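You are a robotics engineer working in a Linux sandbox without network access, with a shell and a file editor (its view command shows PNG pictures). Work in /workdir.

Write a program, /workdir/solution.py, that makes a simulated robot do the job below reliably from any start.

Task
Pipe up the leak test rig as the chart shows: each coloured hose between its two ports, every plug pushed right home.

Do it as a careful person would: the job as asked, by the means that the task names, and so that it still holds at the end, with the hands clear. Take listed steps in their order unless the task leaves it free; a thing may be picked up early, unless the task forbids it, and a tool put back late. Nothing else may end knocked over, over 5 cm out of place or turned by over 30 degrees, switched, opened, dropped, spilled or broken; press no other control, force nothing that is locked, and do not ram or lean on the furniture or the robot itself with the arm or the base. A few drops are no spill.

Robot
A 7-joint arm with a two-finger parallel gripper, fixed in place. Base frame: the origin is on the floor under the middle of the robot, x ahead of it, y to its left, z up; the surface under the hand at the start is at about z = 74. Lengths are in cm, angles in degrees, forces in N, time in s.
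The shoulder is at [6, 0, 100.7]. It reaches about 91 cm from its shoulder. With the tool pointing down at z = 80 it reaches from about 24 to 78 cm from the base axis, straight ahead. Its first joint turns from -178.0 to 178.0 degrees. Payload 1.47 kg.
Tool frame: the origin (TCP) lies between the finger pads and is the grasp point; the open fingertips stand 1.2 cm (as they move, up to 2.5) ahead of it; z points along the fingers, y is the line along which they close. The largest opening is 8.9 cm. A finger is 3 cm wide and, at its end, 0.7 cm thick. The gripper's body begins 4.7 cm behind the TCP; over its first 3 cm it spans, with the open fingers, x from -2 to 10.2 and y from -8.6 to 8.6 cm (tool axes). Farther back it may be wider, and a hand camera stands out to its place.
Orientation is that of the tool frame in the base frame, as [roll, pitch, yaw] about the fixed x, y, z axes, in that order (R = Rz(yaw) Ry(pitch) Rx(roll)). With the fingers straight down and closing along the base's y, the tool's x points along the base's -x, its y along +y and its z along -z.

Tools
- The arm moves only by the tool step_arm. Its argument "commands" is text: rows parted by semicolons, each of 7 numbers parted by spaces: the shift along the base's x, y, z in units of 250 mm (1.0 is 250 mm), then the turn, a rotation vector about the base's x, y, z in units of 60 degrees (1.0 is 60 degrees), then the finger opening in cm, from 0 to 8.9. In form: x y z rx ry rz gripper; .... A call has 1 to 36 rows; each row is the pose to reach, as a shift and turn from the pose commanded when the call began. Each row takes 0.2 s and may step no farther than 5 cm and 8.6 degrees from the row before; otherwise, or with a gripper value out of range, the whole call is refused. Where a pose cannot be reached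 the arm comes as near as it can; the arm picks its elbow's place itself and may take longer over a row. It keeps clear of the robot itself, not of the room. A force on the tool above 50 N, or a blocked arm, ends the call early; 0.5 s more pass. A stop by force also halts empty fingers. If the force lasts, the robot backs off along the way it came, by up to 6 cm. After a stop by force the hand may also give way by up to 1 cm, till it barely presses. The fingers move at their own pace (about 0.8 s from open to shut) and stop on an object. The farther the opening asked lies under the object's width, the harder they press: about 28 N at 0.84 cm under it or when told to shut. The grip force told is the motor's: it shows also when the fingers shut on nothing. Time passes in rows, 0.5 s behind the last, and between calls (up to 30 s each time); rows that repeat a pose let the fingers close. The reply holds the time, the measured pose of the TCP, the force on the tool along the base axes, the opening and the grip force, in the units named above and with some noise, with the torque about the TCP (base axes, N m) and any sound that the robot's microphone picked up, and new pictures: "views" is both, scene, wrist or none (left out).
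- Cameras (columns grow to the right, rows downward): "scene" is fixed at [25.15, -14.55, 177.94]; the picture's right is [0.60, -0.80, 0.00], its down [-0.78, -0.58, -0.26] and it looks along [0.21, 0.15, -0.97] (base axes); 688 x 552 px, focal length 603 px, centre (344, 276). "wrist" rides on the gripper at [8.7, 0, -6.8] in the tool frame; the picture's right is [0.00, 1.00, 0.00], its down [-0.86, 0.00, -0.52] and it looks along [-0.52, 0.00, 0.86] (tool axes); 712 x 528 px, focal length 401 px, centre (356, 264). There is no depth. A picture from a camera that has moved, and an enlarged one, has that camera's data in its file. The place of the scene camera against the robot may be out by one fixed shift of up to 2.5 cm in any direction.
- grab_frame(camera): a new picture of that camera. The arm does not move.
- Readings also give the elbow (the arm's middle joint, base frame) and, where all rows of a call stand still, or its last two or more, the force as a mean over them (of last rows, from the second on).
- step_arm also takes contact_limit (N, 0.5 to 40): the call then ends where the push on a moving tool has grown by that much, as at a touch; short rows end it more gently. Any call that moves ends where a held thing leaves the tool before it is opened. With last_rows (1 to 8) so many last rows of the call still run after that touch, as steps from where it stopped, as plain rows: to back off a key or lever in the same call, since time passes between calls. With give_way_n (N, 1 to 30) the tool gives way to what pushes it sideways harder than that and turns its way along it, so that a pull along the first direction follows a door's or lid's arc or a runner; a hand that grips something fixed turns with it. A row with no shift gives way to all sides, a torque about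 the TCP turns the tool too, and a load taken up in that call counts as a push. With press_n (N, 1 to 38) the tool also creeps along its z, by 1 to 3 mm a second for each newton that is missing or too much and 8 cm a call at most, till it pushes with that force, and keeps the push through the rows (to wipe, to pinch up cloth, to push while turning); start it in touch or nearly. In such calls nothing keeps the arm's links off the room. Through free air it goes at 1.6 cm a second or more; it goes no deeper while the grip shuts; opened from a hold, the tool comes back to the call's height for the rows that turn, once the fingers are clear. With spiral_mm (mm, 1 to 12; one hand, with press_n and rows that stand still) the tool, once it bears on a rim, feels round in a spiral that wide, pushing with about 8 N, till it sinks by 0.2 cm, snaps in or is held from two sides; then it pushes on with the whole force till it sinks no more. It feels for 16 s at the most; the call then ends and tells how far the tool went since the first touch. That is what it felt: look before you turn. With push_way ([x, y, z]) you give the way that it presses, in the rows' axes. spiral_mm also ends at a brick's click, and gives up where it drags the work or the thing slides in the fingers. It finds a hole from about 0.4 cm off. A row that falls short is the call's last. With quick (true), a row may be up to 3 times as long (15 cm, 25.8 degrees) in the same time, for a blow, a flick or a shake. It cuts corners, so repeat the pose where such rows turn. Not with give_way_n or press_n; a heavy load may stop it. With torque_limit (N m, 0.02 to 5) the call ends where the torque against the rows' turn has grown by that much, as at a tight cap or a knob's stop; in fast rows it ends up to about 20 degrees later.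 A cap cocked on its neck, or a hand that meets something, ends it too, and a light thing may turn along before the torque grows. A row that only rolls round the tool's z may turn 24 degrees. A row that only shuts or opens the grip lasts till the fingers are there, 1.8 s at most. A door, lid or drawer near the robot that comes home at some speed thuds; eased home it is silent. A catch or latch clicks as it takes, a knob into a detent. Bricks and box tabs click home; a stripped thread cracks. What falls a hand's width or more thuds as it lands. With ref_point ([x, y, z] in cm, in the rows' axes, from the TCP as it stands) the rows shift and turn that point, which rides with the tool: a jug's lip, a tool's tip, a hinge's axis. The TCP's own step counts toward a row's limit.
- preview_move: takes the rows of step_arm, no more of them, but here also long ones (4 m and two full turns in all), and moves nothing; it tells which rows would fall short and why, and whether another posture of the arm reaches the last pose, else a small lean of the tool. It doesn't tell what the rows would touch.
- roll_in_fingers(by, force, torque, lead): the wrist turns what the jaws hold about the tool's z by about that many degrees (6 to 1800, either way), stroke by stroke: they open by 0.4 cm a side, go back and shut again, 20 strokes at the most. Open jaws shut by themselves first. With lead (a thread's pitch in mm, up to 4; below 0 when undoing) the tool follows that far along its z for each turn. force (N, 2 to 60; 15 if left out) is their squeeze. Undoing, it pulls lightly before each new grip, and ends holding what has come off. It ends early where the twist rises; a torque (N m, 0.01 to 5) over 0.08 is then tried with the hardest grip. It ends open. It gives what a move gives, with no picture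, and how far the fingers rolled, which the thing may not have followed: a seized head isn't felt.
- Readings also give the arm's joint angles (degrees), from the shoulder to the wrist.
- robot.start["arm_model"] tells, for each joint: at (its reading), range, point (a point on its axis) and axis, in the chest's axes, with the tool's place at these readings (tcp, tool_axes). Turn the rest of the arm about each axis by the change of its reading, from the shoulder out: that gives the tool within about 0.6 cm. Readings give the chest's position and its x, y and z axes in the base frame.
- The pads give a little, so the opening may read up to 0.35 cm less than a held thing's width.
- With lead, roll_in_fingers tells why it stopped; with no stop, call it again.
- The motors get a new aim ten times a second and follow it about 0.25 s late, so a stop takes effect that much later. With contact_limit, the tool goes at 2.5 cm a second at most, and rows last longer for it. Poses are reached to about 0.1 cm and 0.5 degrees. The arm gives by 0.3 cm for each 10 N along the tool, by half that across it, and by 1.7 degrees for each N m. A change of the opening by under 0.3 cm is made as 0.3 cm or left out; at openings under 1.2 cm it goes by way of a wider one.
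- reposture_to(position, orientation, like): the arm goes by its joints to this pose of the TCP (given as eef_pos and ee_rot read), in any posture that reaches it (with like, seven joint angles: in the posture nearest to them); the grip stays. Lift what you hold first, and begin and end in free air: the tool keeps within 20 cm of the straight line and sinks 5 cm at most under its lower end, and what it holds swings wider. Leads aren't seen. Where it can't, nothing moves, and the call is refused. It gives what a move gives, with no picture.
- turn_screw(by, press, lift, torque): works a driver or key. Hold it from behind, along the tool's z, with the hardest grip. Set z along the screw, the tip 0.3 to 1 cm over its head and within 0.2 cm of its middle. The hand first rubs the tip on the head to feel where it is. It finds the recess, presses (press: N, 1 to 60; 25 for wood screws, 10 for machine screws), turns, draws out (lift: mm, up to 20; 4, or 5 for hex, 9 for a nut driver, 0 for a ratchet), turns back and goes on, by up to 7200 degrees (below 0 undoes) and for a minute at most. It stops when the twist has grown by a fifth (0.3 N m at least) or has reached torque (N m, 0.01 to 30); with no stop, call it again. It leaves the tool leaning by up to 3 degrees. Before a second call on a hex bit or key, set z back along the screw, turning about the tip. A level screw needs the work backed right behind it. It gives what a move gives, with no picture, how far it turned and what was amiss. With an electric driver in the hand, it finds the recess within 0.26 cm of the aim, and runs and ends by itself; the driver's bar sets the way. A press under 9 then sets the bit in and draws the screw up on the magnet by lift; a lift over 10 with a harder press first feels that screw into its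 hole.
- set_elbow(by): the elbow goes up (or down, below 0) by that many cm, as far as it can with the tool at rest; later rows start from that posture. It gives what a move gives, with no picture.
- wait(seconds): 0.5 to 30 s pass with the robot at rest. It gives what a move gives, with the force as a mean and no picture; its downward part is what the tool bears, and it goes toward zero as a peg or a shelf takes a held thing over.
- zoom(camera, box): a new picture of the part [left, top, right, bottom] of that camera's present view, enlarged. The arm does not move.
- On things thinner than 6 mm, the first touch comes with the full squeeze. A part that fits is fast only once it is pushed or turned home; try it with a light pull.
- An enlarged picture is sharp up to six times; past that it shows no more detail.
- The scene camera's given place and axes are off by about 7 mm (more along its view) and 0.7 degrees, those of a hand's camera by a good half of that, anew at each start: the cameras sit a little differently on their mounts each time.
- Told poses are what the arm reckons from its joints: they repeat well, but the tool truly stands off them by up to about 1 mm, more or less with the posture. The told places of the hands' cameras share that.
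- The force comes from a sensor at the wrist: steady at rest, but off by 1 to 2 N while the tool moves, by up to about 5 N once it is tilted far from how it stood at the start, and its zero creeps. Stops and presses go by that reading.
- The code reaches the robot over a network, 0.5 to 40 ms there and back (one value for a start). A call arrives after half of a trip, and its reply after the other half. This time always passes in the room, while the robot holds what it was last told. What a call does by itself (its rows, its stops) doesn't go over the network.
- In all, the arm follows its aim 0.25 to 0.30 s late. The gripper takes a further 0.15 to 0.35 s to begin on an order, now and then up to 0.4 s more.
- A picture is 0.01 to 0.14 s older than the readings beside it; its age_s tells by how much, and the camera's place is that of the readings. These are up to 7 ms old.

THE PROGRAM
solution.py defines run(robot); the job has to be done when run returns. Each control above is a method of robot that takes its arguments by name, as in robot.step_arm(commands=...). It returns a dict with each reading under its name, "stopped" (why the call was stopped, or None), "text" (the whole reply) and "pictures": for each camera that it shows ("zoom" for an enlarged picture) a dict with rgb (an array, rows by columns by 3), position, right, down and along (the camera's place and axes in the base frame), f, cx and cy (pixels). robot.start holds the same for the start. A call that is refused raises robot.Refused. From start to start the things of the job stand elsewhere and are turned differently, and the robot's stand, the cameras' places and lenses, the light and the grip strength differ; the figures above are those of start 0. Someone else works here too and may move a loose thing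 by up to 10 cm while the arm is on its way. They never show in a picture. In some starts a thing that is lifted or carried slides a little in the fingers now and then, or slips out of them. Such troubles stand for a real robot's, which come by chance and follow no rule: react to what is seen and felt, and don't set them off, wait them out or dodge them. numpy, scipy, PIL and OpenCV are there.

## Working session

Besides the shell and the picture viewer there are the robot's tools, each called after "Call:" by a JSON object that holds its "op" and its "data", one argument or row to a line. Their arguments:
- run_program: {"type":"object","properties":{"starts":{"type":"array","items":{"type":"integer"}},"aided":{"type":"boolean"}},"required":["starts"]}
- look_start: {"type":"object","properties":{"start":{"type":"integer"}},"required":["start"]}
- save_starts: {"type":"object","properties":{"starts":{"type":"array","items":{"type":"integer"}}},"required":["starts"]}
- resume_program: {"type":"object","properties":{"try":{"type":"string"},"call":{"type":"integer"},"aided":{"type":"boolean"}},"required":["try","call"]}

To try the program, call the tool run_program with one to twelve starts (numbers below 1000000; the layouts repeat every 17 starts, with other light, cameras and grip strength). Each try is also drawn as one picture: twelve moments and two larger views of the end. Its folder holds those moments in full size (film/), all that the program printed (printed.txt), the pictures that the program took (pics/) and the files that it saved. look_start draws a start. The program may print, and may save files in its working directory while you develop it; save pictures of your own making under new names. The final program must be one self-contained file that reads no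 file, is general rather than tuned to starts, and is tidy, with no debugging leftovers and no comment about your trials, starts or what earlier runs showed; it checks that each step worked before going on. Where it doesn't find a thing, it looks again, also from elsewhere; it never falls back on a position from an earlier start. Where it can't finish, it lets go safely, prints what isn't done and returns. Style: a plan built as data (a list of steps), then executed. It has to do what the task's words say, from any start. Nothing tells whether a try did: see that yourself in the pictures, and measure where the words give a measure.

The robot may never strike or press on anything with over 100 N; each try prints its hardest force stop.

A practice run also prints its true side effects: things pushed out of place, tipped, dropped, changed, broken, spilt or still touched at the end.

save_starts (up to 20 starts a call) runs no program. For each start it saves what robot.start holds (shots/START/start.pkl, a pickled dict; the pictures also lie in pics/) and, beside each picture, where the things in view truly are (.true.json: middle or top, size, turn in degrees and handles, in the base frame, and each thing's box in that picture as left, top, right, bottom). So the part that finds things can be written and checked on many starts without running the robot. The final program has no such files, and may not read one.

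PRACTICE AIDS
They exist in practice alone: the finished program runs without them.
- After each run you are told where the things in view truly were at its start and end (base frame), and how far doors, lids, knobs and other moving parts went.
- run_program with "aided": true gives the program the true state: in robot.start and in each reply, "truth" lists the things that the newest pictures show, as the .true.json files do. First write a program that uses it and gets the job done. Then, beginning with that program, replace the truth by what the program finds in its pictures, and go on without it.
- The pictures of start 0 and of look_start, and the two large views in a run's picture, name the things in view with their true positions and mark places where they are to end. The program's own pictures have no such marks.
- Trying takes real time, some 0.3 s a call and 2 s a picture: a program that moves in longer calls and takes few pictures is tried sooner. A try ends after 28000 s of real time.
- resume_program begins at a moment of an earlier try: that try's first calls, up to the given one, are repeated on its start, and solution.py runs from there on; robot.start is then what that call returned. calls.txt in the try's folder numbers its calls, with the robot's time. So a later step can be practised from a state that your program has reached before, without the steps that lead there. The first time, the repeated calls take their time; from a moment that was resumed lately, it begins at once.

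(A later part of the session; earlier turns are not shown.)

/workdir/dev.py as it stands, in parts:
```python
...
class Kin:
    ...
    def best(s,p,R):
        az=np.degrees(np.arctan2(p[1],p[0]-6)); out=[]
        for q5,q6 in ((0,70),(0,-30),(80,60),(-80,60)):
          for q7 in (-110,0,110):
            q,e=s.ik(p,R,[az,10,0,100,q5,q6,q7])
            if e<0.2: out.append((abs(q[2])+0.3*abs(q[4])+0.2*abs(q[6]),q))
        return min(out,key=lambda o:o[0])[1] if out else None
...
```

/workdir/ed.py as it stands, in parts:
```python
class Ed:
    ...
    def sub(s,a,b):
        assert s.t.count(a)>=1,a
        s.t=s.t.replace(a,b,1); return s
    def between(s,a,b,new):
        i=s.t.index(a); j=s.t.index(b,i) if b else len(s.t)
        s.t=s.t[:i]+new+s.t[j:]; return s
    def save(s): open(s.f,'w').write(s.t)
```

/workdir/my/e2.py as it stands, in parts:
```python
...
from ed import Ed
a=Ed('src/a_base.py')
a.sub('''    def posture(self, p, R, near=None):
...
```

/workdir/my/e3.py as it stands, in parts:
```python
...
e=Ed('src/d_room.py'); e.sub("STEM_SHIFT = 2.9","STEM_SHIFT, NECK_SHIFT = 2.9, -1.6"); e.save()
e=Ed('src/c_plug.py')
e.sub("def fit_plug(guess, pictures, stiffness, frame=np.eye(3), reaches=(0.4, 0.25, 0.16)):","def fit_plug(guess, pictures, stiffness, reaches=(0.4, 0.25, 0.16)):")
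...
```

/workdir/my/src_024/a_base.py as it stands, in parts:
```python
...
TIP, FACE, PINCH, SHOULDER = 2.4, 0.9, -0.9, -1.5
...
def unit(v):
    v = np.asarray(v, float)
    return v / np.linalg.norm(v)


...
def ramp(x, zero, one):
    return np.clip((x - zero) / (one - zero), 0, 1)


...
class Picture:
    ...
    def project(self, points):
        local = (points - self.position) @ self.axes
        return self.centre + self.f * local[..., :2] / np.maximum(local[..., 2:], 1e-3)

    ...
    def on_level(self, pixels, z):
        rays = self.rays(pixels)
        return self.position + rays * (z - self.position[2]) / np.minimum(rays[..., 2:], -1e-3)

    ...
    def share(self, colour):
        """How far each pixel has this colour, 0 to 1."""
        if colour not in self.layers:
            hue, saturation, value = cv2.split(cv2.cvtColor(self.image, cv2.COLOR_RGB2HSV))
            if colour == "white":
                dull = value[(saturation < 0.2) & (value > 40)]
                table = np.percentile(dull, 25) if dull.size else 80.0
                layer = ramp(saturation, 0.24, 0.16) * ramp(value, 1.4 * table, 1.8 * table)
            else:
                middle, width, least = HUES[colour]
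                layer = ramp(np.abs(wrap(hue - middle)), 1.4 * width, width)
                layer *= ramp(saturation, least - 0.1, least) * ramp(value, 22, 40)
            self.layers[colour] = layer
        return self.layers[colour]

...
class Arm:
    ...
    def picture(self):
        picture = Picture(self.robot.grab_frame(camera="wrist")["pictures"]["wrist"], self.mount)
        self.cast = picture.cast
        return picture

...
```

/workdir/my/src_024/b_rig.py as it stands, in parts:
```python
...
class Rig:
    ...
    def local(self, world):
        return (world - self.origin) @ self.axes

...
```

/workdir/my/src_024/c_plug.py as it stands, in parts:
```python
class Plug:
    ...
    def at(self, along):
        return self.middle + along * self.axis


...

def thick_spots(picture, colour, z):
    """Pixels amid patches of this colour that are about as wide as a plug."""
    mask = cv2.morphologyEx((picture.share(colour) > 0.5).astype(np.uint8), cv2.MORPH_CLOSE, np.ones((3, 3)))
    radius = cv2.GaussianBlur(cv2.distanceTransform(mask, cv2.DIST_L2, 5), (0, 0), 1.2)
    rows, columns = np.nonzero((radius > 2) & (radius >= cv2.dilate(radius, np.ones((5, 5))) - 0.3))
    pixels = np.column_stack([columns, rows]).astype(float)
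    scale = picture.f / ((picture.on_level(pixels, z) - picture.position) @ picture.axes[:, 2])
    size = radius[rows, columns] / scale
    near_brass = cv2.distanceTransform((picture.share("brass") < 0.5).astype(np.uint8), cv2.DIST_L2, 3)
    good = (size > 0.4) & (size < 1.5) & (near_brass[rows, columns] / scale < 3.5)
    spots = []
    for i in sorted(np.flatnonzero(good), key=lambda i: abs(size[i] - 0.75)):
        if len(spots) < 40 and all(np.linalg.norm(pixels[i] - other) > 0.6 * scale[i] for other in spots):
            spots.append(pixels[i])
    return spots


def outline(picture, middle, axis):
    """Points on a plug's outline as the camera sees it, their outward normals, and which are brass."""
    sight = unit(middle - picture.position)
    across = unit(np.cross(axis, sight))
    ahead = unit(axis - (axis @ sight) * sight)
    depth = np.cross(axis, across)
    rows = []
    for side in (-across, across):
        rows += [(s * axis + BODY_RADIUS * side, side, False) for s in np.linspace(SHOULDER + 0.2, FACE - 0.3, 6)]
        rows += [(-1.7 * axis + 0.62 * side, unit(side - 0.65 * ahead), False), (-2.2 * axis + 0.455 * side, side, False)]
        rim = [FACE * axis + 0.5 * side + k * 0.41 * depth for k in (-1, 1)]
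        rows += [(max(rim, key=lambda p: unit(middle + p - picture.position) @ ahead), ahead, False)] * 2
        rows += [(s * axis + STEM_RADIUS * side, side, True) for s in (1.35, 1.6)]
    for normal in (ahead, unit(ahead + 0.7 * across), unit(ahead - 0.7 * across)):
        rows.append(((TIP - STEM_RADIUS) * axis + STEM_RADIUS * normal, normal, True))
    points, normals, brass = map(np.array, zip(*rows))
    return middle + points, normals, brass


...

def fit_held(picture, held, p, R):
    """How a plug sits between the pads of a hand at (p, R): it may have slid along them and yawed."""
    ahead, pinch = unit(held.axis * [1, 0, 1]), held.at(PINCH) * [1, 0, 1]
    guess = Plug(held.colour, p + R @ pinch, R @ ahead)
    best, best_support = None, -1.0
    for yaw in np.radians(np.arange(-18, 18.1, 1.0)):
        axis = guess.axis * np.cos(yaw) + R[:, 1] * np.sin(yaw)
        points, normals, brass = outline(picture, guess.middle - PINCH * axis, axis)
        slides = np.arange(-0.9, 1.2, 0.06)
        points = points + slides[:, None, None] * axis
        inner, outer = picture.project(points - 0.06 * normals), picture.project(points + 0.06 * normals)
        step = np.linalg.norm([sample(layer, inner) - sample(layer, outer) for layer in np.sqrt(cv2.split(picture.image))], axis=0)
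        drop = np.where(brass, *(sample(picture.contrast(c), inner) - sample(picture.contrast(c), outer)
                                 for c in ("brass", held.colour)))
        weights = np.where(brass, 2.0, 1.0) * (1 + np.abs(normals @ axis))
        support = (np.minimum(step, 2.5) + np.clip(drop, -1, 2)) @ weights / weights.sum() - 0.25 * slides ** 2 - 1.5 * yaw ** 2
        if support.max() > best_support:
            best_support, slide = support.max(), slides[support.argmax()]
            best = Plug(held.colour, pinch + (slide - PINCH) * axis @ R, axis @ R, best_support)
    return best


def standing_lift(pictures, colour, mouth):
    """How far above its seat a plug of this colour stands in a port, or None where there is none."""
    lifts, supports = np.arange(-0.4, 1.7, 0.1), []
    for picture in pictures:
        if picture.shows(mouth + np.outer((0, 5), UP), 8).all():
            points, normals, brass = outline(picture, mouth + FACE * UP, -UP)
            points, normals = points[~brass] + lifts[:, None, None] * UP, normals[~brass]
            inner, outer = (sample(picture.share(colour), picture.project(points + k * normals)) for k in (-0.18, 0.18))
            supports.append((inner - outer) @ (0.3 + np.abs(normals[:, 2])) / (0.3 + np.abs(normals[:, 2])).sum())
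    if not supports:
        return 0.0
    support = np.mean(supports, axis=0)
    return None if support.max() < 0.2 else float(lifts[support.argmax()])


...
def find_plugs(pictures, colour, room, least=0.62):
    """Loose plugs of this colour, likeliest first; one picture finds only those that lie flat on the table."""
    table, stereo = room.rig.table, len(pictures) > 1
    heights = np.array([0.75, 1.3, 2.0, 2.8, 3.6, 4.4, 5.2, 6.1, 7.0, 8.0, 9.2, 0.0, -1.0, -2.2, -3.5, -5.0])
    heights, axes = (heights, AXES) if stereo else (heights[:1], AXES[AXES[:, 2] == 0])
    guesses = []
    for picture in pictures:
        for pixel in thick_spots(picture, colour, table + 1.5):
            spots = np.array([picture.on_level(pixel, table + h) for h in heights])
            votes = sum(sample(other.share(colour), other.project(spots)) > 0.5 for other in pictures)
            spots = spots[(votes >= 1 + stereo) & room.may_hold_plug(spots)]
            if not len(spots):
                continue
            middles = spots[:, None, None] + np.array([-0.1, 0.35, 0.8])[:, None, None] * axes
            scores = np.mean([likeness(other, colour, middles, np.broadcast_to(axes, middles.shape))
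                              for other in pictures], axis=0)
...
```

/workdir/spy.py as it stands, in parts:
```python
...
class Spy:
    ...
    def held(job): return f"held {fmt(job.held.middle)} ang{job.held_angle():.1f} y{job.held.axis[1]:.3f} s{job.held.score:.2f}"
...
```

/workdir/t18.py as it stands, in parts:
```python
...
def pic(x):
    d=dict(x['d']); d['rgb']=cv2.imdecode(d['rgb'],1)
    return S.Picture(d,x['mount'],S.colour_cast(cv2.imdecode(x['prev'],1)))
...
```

```bash
cd /workdir; cat t19.py; cat t18.py; cat t20.py; cat ed.py; cat spy.py; cat tr.sh; cat t22.py
```

```text
import pickle,cv2,numpy as np,re,sys,time
from t18 import *
from multiprocessing import Pool
PAR=dict(body=.71,stem=.30,face=.91,facer=.66,groove=1.71,groover=.275,tip=2.35,tipr=.14,sh=-1.5,n0=-1.9,nr0=.44,n1=-2.46,nr1=.42)
def edges(P):
    """rows: along, across, toward camera, tangent(3), weight"""
    rows=[]
    def side(s0,r0,s1,r1,n,w):
        for t in (np.arange(n)+.5)/n:
            for k in(-1,1): rows.append((s0+t*(s1-s0),k*(r0+t*(r1-r0)),0,s1-s0,k*(r1-r0),0,w))
    def rim(s,r,angs,w):
        for a in np.radians(angs):
            for k in(-1,1): rows.append((s,k*r*np.sin(a),r*np.cos(a),0,k*np.cos(a),-np.sin(a),w))
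    side(.75,P['body'],-1.4,P['body'],6,.6); side(1.6,P['stem'],1.2,P['stem'],2,1); side(2.15,P['stem'],1.85,P['stem'],2,1)
    side(P['sh']-.03,P['body']-.02,P['n0']+.03,P['nr0']+.02,3,1); side(P['n0']-.05,P['nr0'],P['n1']+.05,P['nr1'],3,1)
    side(2.2,.29,2.34,.16,1,1.5)
    rim(P['face'],P['facer'],(6,18,32,46,60),1); rim(P['groove'],P['groover'],(12,36),1); rim(P['tip'],P['tipr'],(15,45),1.5); rim(P['n1'],P['nr1'],(15,40,65),1)
    return np.array(rows)
def grads(pic,sig):
    im=cv2.GaussianBlur(np.sqrt(pic.image),(0,0),sig)
    return np.dstack([cv2.Sobel(im,cv2.CV_32F,1,0),cv2.Sobel(im,cv2.CV_32F,0,1)])*(sig+.7)/8
def poses(X,held):
    ang=np.arctan2(held.axis[0],held.axis[2]); a0=np.array([np.sin(ang),0,np.cos(ang)]); n0=np.array([np.cos(ang),0,-np.sin(ang)])
    b=ang+X[:,3]; ax=np.column_stack([np.sin(b)*np.cos(X[:,4]),np.sin(X[:,4]),np.cos(b)*np.cos(X[:,4])])
    pin=held.at(S.PINCH)*[1,0,1]+X[:,:1]*a0+X[:,1:2]*n0+X[:,2:3]*[0,1,0]
    return pin-S.PINCH*ax,ax
def support(pic,G,E,mid,ax,cap):
    c=np.cross(ax,mid-pic.position); c/=np.linalg.norm(c,axis=1,keepdims=True); n=np.cross(c,ax); n*=-np.sign(((mid-pic.position)*n).sum(1))[:,None]
    F=np.stack([ax,c,n],1)
    pts=mid[:,None]+E[:,:3]@F; uv=pic.project(pts); t=pic.project(pts+.05*E[:,3:6]@F)-uv; t/=np.linalg.norm(t,axis=-1,keepdims=True)+1e-9
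    uv=uv.astype(np.float32)
    gx=cv2.remap(G[0],uv[...,0],uv[...,1],cv2.INTER_LINEAR); gy=cv2.remap(G[1],uv[...,0],uv[...,1],cv2.INTER_LINEAR)
    g=np.linalg.norm(gx*t[...,1:]-gy*t[...,:1],axis=-1); h=np.linalg.norm(gx*t[...,:1]+gy*t[...,1:],axis=-1)
    g=np.maximum(g-.5*h,0)
    return (g/(g+cap))@E[:,6]/E[:,6].sum()
SIG=np.array([.3,.18,.08,.12,.12])
def fit(pic,held,p,R,E,lam=.012,cap=.5,sig=SIG):
    rng=np.random.default_rng(0); scale=pic.f/13.4
    X=rng.normal(size=(8000,5))*[.45,.4,.07,.2,.12]+[.1,.1,0,.1,0]
    for blur,keep in((.07,400),(.055,200),(.04,120),(.03,80),(.02,60),(.02,40),(.015,30),(.015,20),(.015,20)):
        G=grads(pic,blur*scale); G=(np.ascontiguousarray(G[...,:3]),np.ascontiguousarray(G[...,3:]))
        m,a=poses(X,held); s=support(pic,G,E,p+m@R.T,a@R.T,cap)
        v=s-lam*np.log1p((X/sig)**2/2).sum(1)
        o=np.argsort(-v)[:keep]; best=X[o]; sb=s[o[0]]
        i,j,k=rng.integers(keep,size=(3,2500)); i=np.minimum(i,rng.integers(keep,size=2500))
        X=np.vstack([best,best[i]+rng.uniform(0.1,.6,(2500,1))*(best[j]-best[k])+rng.normal(size=(2500,5))*blur*[.3,.5,.15,.15,.1]])
    x=best[:8].mean(0); m,a=poses(x[None],held)
    return S.Plug(held.colour,m[0],a[0],sb),x
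def one(a):
    x,par,kw=a
    P=pic(x); a=np.radians(x['ang']); h=S.Plug(x['colour'],x['mid']*[1,0,1],[np.sin(a),0,np.cos(a)])
    f,X=fit(P,h,x['p'],x['R'],edges(par),**kw)
    o=S.fit_held(P,h,x['p'],x['R']); o=o if o.score>2.8 else h
    def ev(f):
        ax=x['R']@f.axis; e=f.middle-x['true']; n0=np.array([np.cos(a),0,-np.sin(a)])
        return [e@h.axis,e@n0,e[1],np.degrees(np.arccos(min(1,-ax[2]))),f.score]
    return np.r_[ev(f),ev(o),x['tilt'],X]
if __name__=='__main__':
    cv2.setNumThreads(1); t=time.time()
    with Pool() as pool: A=np.array(pool.map(one,[(x,PAR,{}) for x in D]))
    print(time.time()-t); np.save('my/A.npy',A)
    for nm,k in(('new',0),('old',5)):
        e=np.c_[A[:,k:k+3],A[:,k+3]-A[:,10]]
        print(nm,'med',np.median(e,0).round(2),'mad',(1.48*np.median(abs(e-np.median(e,0)),0)).round(2),'p95',np.percentile(abs(e),95,0).round(2),'max',abs(e).max(0).round(2))
    print('pitch where T<=1',np.degrees(np.percentile(A[A[:,10]<=1,14],[5,25,50,75,95])).round(1),'score',np.percentile(A[:,4],[1,5,25,50]).round(2))
import pickle,cv2,numpy as np,re
from load import load; S=load()
D=pickle.load(open('my/held.pkl','rb'))
def pic(x):
    d=dict(x['d']); d['rgb']=cv2.imdecode(d['rgb'],1)
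    return S.Picture(d,x['mount'],S.colour_cast(cv2.imdecode(x['prev'],1)))
if __name__=='__main__':
  T=[]
  for ang in (30,32,38,44):
    acc=[]
    for x in D:
        if x['tilt']>1 or abs(x['ang']-ang)>1: continue
        P=pic(x); a=np.radians(x['ang']); h=S.Plug(x['colour'],x['mid'],[np.sin(a),0,np.cos(a)])
        f=S.fit_held(P,h,x['p'],x['R'])
        if f.score<3.3: continue
        m=x['p']+x['R']@f.middle; ax=x['R']@f.axis; y=S.unit(np.cross(ax,m-P.position))
        s,t=np.meshgrid(np.arange(2.8,-3.6,-0.00625),np.arange(-1.1,1.1,0.00625),indexing='ij')
        uv=P.project(m+s[...,None]*ax+t[...,None]*y).astype(np.float32)
        im=cv2.remap(np.sqrt(P.image),uv[...,0],uv[...,1],cv2.INTER_LINEAR)
        g=np.sqrt((cv2.Sobel(im,cv2.CV_32F,1,0)**2+cv2.Sobel(im,cv2.CV_32F,0,1)**2).sum(2))
        acc.append(np.minimum(g,3))
    print(ang,len(acc))
    g=np.mean(acc,0); g=cv2.cvtColor((255*g/g.max()).astype(np.uint8),cv2.COLOR_GRAY2BGR)
    for s in np.arange(-3.5,2.8,0.5):
        r=int((2.8-s)/0.00625); g[r,::6]=(0,255,255); cv2.putText(g,f'{s:.1f}',(0,r-2),0,0.45,(0,255,255))
    for t in (-.75,-.5,-.25,.25,.5,.75): g[::8,int((t+1.1)/0.00625)]=(0,0,255)
    T.append(g)
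  cv2.imwrite('my/a.png',np.hstack(T))
from t19 import *
from scipy.optimize import minimize
A=np.load('my/A.npy'); cv2.setNumThreads(1)
X=A[:,11:16]
print('y err after zeroing',(A[:,2]-X[:,2]).std().round(3),'free',A[:,2].std().round(3),'old',A[:,7].std().round(3))
# signed truth pitch
rows=[]
for x,a in zip(D,A):
    an=np.radians(x['ang']); h=S.Plug(x['colour'],x['mid']*[1,0,1],[np.sin(an),0,np.cos(an)])
    m,ax=poses(a[None,11:16],h); down=np.array([0,0,-1.])@x['R']
    lat=np.degrees(np.arcsin(ax[0,1])-np.arcsin(down[1])); pit=np.degrees(np.arctan2(ax[0,0],ax[0,2])-np.arctan2(down[0],down[2]))
    tp=np.sqrt(max(x['tilt']**2-lat**2,0))*np.sign(pit); rows.append((lat,pit,tp,x['tilt'],x['ang'],a[4]))
R=np.array(rows); np.save('my/R.npy',R)
ok=abs(R[:,0])<3
for lo,hi in((0,1.5),(1.5,3.5),(3.5,6.5),(6.5,12),(12,50)):
    k=ok&(R[:,3]>=lo)&(R[:,3]<hi); print(lo,hi,k.sum(),'pitch est',np.sort(R[k,1]).round(0).astype(int).tolist() if k.sum()<30 else np.percentile(R[k,1],[5,25,50,75,95]).round(1), R[k,3][np.argsort(R[k,1])].astype(int).tolist() if k.sum()<30 else '')
bad=np.argsort(-abs(A[:,3]-A[:,10]))[:12]
for i in bad: print(i,D[i]['run'],D[i]['colour'],R[i].round(1),A[i,:3].round(2))
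# profile refinement at the fitted poses
sub=[i for i in range(len(D)) if A[i,4]>.57][::4]; C=[]
for i in sub:
    x=D[i]; P=pic(x); an=np.radians(x['ang']); h=S.Plug(x['colour'],x['mid']*[1,0,1],[np.sin(an),0,np.cos(an)]); m,ax=poses(A[i:i+1,11:16],h)
    G=grads(P,.02*P.f/13.4); P.image=None; C.append((P,(np.ascontiguousarray(G[...,:3]),np.ascontiguousarray(G[...,3:])),x['p']+m@x['R'].T,ax@x['R'].T))
par=dict(PAR)
for k in par:
    vs=par[k]+np.arange(-.06,.061,.01); sc=[]
    for v in vs:
        E=edges({**par,k:v}); sc.append(np.mean([support(P,G,E,m,a,.5)[0] for P,G,m,a in C]))
    print(k,par[k],'->',vs[np.argmax(sc)].round(3),round(max(sc)-sc[6],4),end='; ')
class Ed:
    def __init__(s,f): s.f='/workdir/'+f; s.t=open(s.f).read()
    def sub(s,a,b):
        assert s.t.count(a)>=1,a
        s.t=s.t.replace(a,b,1); return s
    def between(s,a,b,new):
        i=s.t.index(a); j=s.t.index(b,i) if b else len(s.t)
        s.t=s.t[:i]+new+s.t[j:]; return s
    def save(s): open(s.f,'w').write(s.t)
"""dev harness: logs every call and the job's steps, with the truth where there is one"""
import time,pickle,numpy as np,traceback,cv2
class Watchdog(BaseException): pass
SKIP=('stopped','text','clock','eef_pos','ee_rot','wrist_force','moment','opening','grip_force','joint angles','elbow','chest position','chest axes','pictures','truth',"joints allow a turn about the tool's z of",'mean force','stops so far')
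class Spy:
    def __init__(s,robot,calls,secs):
        s._r=robot; s._n=calls; s._t0=time.time(); s._t=s._t0+secs; s.start=robot.start; s.Refused=robot.Refused
        s.f=open('trace.txt','w'); s.k=0; s.truth={}; s.log=[]; s.tag=''; s.last=robot.start
    def note(s,*a): print(*a,file=s.f,flush=True)
    def __getattr__(s,k):
        f=getattr(s._r,k)
        def g(**kw):
            s._n-=1
            if s._n<0 or time.time()>s._t: raise Watchdog('watchdog')
            try: r=f(**kw)
            except s.Refused as e:
                s.note('   REFUSED',k,str(e)[:200]); raise
            s.k+=1
            if r.get('pictures'):
                if r.get('truth'):
                    for n in {t['name'] for t in r['truth']}: s.truth[n]=[t for t in r['truth'] if t['name']==n]
                for key,pic in r['pictures'].items():
                    d=dict(pic); d['rgb']=cv2.imencode('.png',d['rgb'])[1]
                    d.update(tag=f"{s.k} {s.tag}",cam=kw.get('camera'),key=key,truth=r.get('truth'),eef=s.last['eef_pos'],rot=s.last['ee_rot'],opening=s.last['opening']); s.log.append(d)
                s.note(f'   {s.k} pic#{len(s.log)-1}',k,kw.get('camera'))
            else:
                s.last=r
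                opt={a:b for a,b in kw.items() if a not in('commands','position','orientation','like')}
                s.note(f'   {s.k}',k[:6],kw.get('commands','').count(';')+1,opt or '',r['clock'],r['eef_pos'],np.round(r['ee_rot']).astype(int).tolist(),'F',r['wrist_force'],'M',r['moment'],'op',r['opening'],'q',np.round(r['joint angles']).astype(int).tolist(),r['stopped'] or '',{a:b for a,b in r.items() if a not in SKIP} or '')
                if 'press_n' in kw: s.note('      TEXT',r['text'].replace('\n',' | ')[-420:])
            return r
        return g
def fmt(v,n=2): return '['+' '.join(f'{x:.{n}f}' for x in v)+']'
def go(S,robot,calls=700,secs=1500,scene=True,plan=None,setup=None):
    spy=Spy(robot,calls,secs); J=S.Job; state={}
    def terr(job,plug):
        tt=spy.truth.get(plug.colour+' hose plug') or []
        if not tt: return ''
        t=min(tt,key=lambda t:np.linalg.norm(t['centre']-plug.middle))
        return f"err{fmt(plug.middle-t['centre'])} yaw{S.wrap(S.azimuth(plug.axis)-t['yaw']+90):.0f} tilt{np.degrees(np.arccos(abs(plug.axis[2]))):.0f}/{t['tilt']}"
    def desc(job,p): return f"{p.colour} {fmt(job.rig.local(p.middle),1)} az{S.wrap(S.azimuth(p.axis)-job.rig.right):.0f} dip{-np.degrees(np.arcsin(p.axis[2])):.0f} s{p.score:.2f} {terr(job,p)}"
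    def shot(job,point,k=2.2):
        if not scene: return
        c=robot.start['pictures']['scene']; d=np.asarray(point)-c['position']; z=d@c['along']
        u,v=c['cx']+c['f']*(d@c['right'])/z,c['cy']+c['f']*(d@c['down'])/z; h,w=c['rgb'].shape[:2]
        k=max(1,z/c['f']*w/(110/k)); a,b=w/2/k,h/2/k; u=np.clip(u,a,w-a); v=np.clip(v,b,h-b)
        spy.zoom(camera='scene',box=[int(u-a),int(v-b),int(u+a),int(v+b)])
    def wrap(name,before=None,after=None):
        if not hasattr(J,name): return
        f=getattr(J,name)
        def g(job,*a,**kw):
            state['job']=job; old=spy.tag; spy.tag=name
            spy.note('>',name,*[x for x in a if isinstance(x,(str,int,float,type(None)))],before(job,*a) if before else '')
            try: r=f(job,*a,**kw)
            except S.Trouble as e:
                spy.note('!',name,e)
                if name in('pick','push_home','bring','put_down','lay_free_end','unplug','locate'): spy.tag='FAIL '+name; shot(job,job.arm.p,3)
                raise
            finally: spy.tag=old
            if after: spy.tag='/'+name; spy.note('<',name,after(job,r,*a) or ''); spy.tag=old
            return r
        setattr(J,name,g)
    def world_held(job): return S.Plug(job.held.colour,job.arm.p+job.arm.R@job.held.middle,job.arm.R@job.held.axis,job.held.score)
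    def held(job): return f"held {fmt(job.held.middle)} ang{job.held_angle():.1f} y{job.held.axis[1]:.3f} s{job.held.score:.2f}"
    def after_survey(job,r):
        pickle.dump((job.rig.origin,job.rig.right,job.arm.mount),open('rig.pkl','wb'))
        return f"{fmt(job.rig.origin)} {job.rig.right:.1f} order {[c for c,_,_ in job.order]} mount{fmt(job.arm.mount[:3])}{fmt(np.degrees(job.arm.mount[3:]))}\n"+'\n'.join('    '+desc(job,p) for c in job.hints.values() for p in c)
    wrap('survey',None,after_survey); wrap('connect',None,lambda job,r,*a: shot(job,job.rig.world((0,-10,3)),1.6))
    wrap('locate',None,lambda job,r,*a:' | '.join(desc(job,p) for p in r[0]))
    wrap('pick',lambda job,g,*a:f"angle{g.angle} roll{g.roll} skew{g.skew} op{g.opening} sh{g.shift} cost{g.cost:.1f} {fmt(job.rig.local(g.plug.middle),1)}",lambda job,r,*a:held(job))
    wrap('measure_hold',lambda job,*a:state.update(prior=world_held(job)) or held(job),lambda job,r,*a:held(job)+' '+terr(job,world_held(job))+' prior '+terr(job,state['prior']))
    wrap('bring',None,lambda job,r,*a:(shot(job,job.arm.p,2.2),f'lean {a[2]}')[1])
    for n in('push_home','put_down','recover','let_go','inspect','stand_clear','unplug','check_ports','fetch'): wrap(n)
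    wrap('lay_free_end',None,lambda job,r,c,*a:(shot(job,job.arm.p,2.2),'')[1])
    def kk(job,*a): state.update(k=spy.k); return ''
    wrap('enter',kk,lambda job,r,m,*a:f"sunk {r:.2f}>{job.sunk(m):.2f} n{spy.k-state['k']}")
    wrap('work_in',kk,lambda job,r,m,*a:f"{job.sunk(m):.2f}{'S'*job.has_snapped()} n{spy.k-state['k']}")
    wrap('seat',kk,lambda job,r,m,*a:f"{job.sunk(m):.2f} w{job.width} F{job.arm.force[2]:.0f} n{spy.k-state['k']}")
    fp=S.follow_plug
    def follow(p,pic):
        r=fp(p,pic); spy.note(f'  f{np.linalg.norm(r.at(-.9)-p.at(-.9)):.1f}/{r.score:.2f}'); return r
    S.follow_plug=follow
    sl=S.standing_lift
    def lift(pics,colour,mouth):
        r=sl(pics,colour,mouth); tt=spy.truth.get(colour+' hose plug') or []
        t=min(tt,key=lambda t:np.linalg.norm(t['centre']-mouth),default=None)
        spy.note('  lift',colour,r if r is None else round(r,2),t and (fmt(t['centre']-mouth-[0,0,.9]),t['tilt'])); return r
    S.standing_lift=lift
    if plan: mp=S.make_plan; S.make_plan=lambda order: plan(mp(order))
    if setup: setup(S,spy)
    try: S.run(spy)
    except Watchdog: print('WATCHDOG')
    except Exception: print(traceback.format_exc()[-900:])
    pickle.dump(spy.log,open('log.pkl','wb'))
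    job=state.get('job')
    print('filled',job and job.room and len(job.room.filled),job and job.proud,'clock',spy.last['clock'],'calls',spy.k,'real',round(time.time()-spy._t0))
#!/bin/bash
# short view of a trace
grep -v '^   [0-9]' $1/trace.txt | grep -v '^> \(locate\|lay_free\|let_go\|push_home\|recover\|measure\|bring\|survey\|enter\|work_in\|seat\|fetch\|stand\|inspect\)\|^    [a-z]\|^< connect\|^< lay_free\|REFUSED\|^< pick\|^< bring lean 0\|^! \(connect\|push_home\)\|TEXT' | sed -e 's/ prior err.*//' -e 's/^< measure_hold held//' -e 's/^< locate//' -e 's/^> pick/  pick/' -e 's/ err\[[^]]*\] yaw[-0-9]* tilt[0-9]*\/[0-9]* |/ |/' -e '/ az/s/ err\[.*//' -e 's/ yaw[-0-9]* tilt[0-9]*\// T/' -e 's/angle/a/;s/ roll/ r/;s/ skew/ k/;s/ op3.0//;s/ sh0.0//;/pick a/s/ \[.*//' -e 's/^< enter sunk/  enter/;s/^< work_in/  in/;s/^< seat/  seat/;s/^< bring//' -e 's/^> connect \([a-z]*\) \([A-Z]*\) .*/\n\2:/' | tr '\n' '~' | sed -e 's/~~/\n/g' -e 's/~ */; /g' | cut -c1-${2:-900}; echo
import pickle,cv2,numpy as np,sys
from sheet import *
from load import load; S=load()
run=sys.argv[1]; col=sys.argv[2]; idx=eval(sys.argv[3]); filled=sys.argv[4].split(',')
L=read(run); o,r,m=pickle.load(open(run+'/rig.pkl','rb')); rig=S.Rig(o,r); room=S.Room(rig); room.filled=set(filled)
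ims=[]
for a in idx:
    P=[S.Picture(L[i],m) for i in(a,a+1)]
    tt=[t for i in(a,a+1) for t in L[i]['truth'] if t['name']==col+' hose plug' and not room.is_at_plug(np.array(t['centre']))]
    f=S.find_plugs(P,col,room,0.4)
    print(a,tt and (rig.local(np.array(tt[0]['centre'])).round(1),tt[0]['tilt'],round(S.wrap(tt[0]['yaw']-90-r))),[(rig.local(p.middle).round(1),round(p.score,2)) for p in f])
    if tt: c=np.array(tt[0]['centre'])
    for i,p in zip((a,a+1),P):
        u,v=p.project(c).astype(int); sp=S.thick_spots(p,col,rig.table+1.5); near=min([np.hypot(*(s-(u,v))) for s in sp],default=99)
        im=np.hstack([cv2.getRectSubPix(x,(90,140),(float(u),float(v))) for x in(L[i]['rgb'][...,::-1].copy(),(255*np.dstack([p.share(col),p.share(col),p.share('brass')])).astype(np.uint8))])
        ims.append((cv2.resize(im,None,fx=3,fy=3),f'#{i} {near:.0f}'))
sheet(ims,'my/sheet.png',4,400)
```

```bash
cd /workdir; mkdir -p my/src_025; cp src/*.py my/src_025/; cat > my/e5.py <<'EOF'
from ed import Ed
e=Ed('src/a_base.py')
e.sub('''                layer = ramp(saturation, 0.24, 0.16) * ramp(value, 1.4 * table, 1.8 * table)
''','''                ground = np.clip(cv2.morphologyEx(value, cv2.MORPH_OPEN, np.ones((41, 41))), 0.55 * table, table)
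                layer = ramp(saturation, 0.24, 0.16) * ramp(value / ground, 1.4, 1.8)
''').save()

e=Ed('src/c_plug.py')
e.between('def thick_spots','def outline','''def thick_spots(picture, colour, rig):
    """Pixels amid patches of this colour that are about as wide as a plug; on the table, brass must be near."""
    mask = cv2.morphologyEx((picture.share(colour) > 0.5).astype(np.uint8), cv2.MORPH_CLOSE, np.ones((3, 3)))
    radius = cv2.GaussianBlur(cv2.distanceTransform(mask, cv2.DIST_L2, 5), (0, 0), 1.2)
    rows, columns = np.nonzero((radius > 2) & (radius >= cv2.dilate(radius, np.ones((5, 5))) - 0.3))
    pixels = np.column_stack([columns, rows]).astype(float)
    places = picture.on_level(pixels, rig.table + 1.5)
    scale = picture.f / ((places - picture.position) @ picture.axes[:, 2])
    size = radius[rows, columns] / scale
    to_brass = cv2.distanceTransform((picture.share("brass") < 0.5).astype(np.uint8), cv2.DIST_L2, 3)[rows, columns] / scale
    overhangs = np.abs(rig.local(places)[:, 1] - TABLE_FRONT + 3) < 4
    good = (size > 0.4) & (size < 1.5) & ((to_brass < 3.5) | overhangs)
    spots = []
    for i in sorted(np.flatnonzero(good), key=lambda i: abs(size[i] - 0.75) + (to_brass[i] > 3.5)):
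        if len(spots) < 40 and all(np.linalg.norm(pixels[i] - other) > 0.6 * scale[i] for other in spots):
            spots.append(pixels[i])
    return spots


''')
e.sub('thick_spots(picture, colour, table + 1.5)','thick_spots(picture, colour, room.rig)')
e.between('def fit_held','def standing_lift','''def flank(start, end, count, weight=1.0):
    """Edge points on both sides of a plug, between two (along, radius) places."""
    (s, r), (ds, dr) = start, np.subtract(end, start)
    return [(s + t * ds, k * (r + t * dr), 0, ds, k * dr, 0, weight) for t in (np.arange(count) + 0.5) / count for k in (-1, 1)]


def rim(along, radius, angles, weight=1.0):
    """Edge points round the near side of a plug."""
    return [(along, k * radius * np.sin(a), radius * np.cos(a), 0, k * np.cos(a), -np.sin(a), weight)
            for a in np.radians(angles) for k in (-1, 1)]


# A plug's edges: a point (along, across, towards the camera), the edge's direction there, and a weight.
EDGES = np.array(
    flank((2.2, 0.29), (2.34, 0.16), 1, 1.5) + flank((2.15, 0.3), (1.85, 0.3), 2) + flank((1.6, 0.3), (1.2, 0.3), 2)
    + flank((0.75, 0.71), (-1.4, 0.71), 6, 0.6) + flank((-1.53, 0.69), (-1.87, 0.46), 3) + flank((-1.95, 0.44), (-2.41, 0.42), 3)
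    + rim(2.35, 0.14, (15, 45), 1.5) + rim(1.71, 0.275, (12, 36)) + rim(0.91, 0.66, (6, 18, 32, 46, 60))
    + rim(-2.46, 0.42, (15, 40, 65)))


def edge_support(picture, middles, axes, blur):
    """How well the picture's edges, blurred by so many pixels, agree with a plug at each of these poses, up to 1."""
    image = cv2.GaussianBlur(np.sqrt(picture.image), (0, 0), blur) * np.float32((blur + 0.7) / 8)
    across = np.cross(axes, middles - picture.position)
    across /= np.linalg.norm(across, axis=1, keepdims=True)
    frames = np.stack([axes, across, np.cross(axes, across)], axis=1)
    points = middles[:, None] + EDGES[:, :3] @ frames
    pixels = picture.project(points)
    way = picture.project(points + 0.05 * EDGES[:, 3:6] @ frames) - pixels
    way /= np.linalg.norm(way, axis=-1, keepdims=True) + 1e-9
    dx, dy = (cv2.remap(cv2.Sobel(image, cv2.CV_32F, k, 1 - k), pixels.astype(np.float32), None, cv2.INTER_LINEAR) for k in (1, 0))
    step = np.linalg.norm(dx * way[..., 1:] - dy * way[..., :1], axis=-1)
    step = np.maximum(step - 0.5 * np.linalg.norm(dx * way[..., :1] + dy * way[..., 1:], axis=-1), 0)
    return (step / (step + 0.5)) @ EDGES[:, 6] / EDGES[:, 6].sum()


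def fit_held(picture, held, p, R):
    """How a plug sits between the pads of a hand at (p, R): it may have slid, pivoted and yawed there."""
    ahead, beside = unit(held.axis * [1, 0, 1]), np.array([0.0, 1.0, 0.0])
    frame = np.array([ahead, np.cross(beside, ahead), beside])

    def poses(trials):
        pitch, yaw = trials[:, 3], trials[:, 4]
        axes = np.column_stack([np.cos(pitch) * np.cos(yaw), np.sin(pitch) * np.cos(yaw), np.sin(yaw)]) @ frame
        return held.at(PINCH) * [1, 0, 1] + trials[:, :3] @ frame - PINCH * axes, axes

    random, scale = np.random.default_rng(0), picture.f / 13.4
    trials = random.normal((0.1, 0.1, 0, 0.1, 0), (0.45, 0.4, 0.07, 0.2, 0.12), (8000, 5))
    for blur, keep in zip((0.07, 0.055, 0.04, 0.03, 0.02, 0.02, 0.015, 0.015, 0.015), (400, 200, 120, 80, 60, 40, 30, 20, 20)):
        middles, axes = poses(trials)
        support = edge_support(picture, p + middles @ R.T, axes @ R.T, blur * scale)
        ranks = np.argsort(0.012 * np.log1p((trials / (0.3, 0.18, 0.08, 0.12, 0.12)) ** 2 / 2).sum(axis=1) - support)
        best, (i, j, k, m) = trials[ranks[:keep]], random.integers(keep, size=(4, 2500))
        bred = best[np.minimum(i, m)] + random.uniform(0.1, 0.6, (2500, 1)) * (best[j] - best[k])
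        trials = np.vstack([best, random.normal(bred, blur * np.array([0.3, 0.5, 0.15, 0.15, 0.1]))])
    middles, axes = poses(best[:8].mean(axis=0, keepdims=True) * [1, 1, 0, 1, 1])
    return Plug(held.colour, middles[0], axes[0], support[ranks[0]])


''')
e.sub('''        rim = [FACE * axis + 0.5 * side + k * 0.41 * depth for k in (-1, 1)]
        rows += [(max(rim, key''','''        corners = [FACE * axis + 0.5 * side + k * 0.41 * depth for k in (-1, 1)]
        rows += [(max(corners, key''')
e.save()
EOF
PYTHONPATH=. python my/e5.py
cat > t23.py <<'EOF'
from t18 import *
import time
from multiprocessing import Pool
def one(x):
    P=pic(x); a=np.radians(x['ang']); h=S.Plug(x['colour'],x['mid']*[1,0,1],[np.sin(a),0,np.cos(a)])
    f=S.fit_held(P,h,x['p'],x['R'])
    ax=x['R']@f.axis; e=f.middle-x['true']; n0=np.array([np.cos(a),0,-np.sin(a)])
    return [e@h.axis,e@n0,e[1],np.degrees(np.arccos(min(1,-ax[2])))-x['tilt'],f.score]
cv2.setNumThreads(1); t=time.time()
with Pool() as pool: A=np.array(pool.map(one,D))
e=A[:,:4]; print(len(D),time.time()-t,'med',np.median(e,0).round(2),'mad',(1.48*np.median(abs(e-np.median(e,0)),0)).round(2),'p95',np.percentile(abs(e),95,0).round(2),'max',abs(e).max(0).round(2),np.percentile(A[:,4],[1,5,25,50]).round(2))
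EOF
python t23.py; sed -i 's/S.thick_spots(p,col,rig.table+1.5)/S.thick_spots(p,col,rig)/' t22.py; python t22.py runs/025_start0 white "[127,129,131,133,135,137]" AIR,IN,OPEN,A,SHUT,B,SENSE,C,FILL
```

```text
388 78.40123987197876 med [-0.01  0.01 -0.01 -0.15] mad [0.05 0.07 0.05 0.77] p95 [0.13 0.16 0.1  2.24] max [ 0.25  0.3   0.22 24.76] [0.52 0.58 0.67 0.7 ]
127 (array([ 11.6, -33.8,  -4.1]), 28, 178) [(array([ 11.5, -34. ,  -4.2]), 0.58), (array([-1.5, -0.9,  5.1]), 0.53)]
129 (array([ 11.6, -33.8,  -4.1]), 28, 178) [(array([-17.3,  12. ,   1.2]), 0.58), (array([ 9.6, -3.8,  1.3]), 0.56)]
131 (array([ 11.6, -33.8,  -4.1]), 28, 178) [(array([  2.3, -11.3,   1.6]), 0.57), (array([-0.4, -1.8,  7. ]), 0.54)]
133 (array([ 11.6, -33.8,  -4.1]), 28, 178) [(array([ -8.1, -11.5,   5.4]), 0.65), (array([ 12.7, -34.1,  -5.4]), 0.64)]
135 (array([ 11.6, -33.8,  -4.1]), 28, 178) [(array([ -0.5, -10.3,   8. ]), 0.62), (array([  4.5, -11. ,   1.7]), 0.56)]
137 (array([ 11.6, -33.8,  -4.1]), 28, 178) [(array([ 2.7, -8.4,  4.9]), 0.63), (array([ -7. , -10.4,   5. ]), 0.59)]
```

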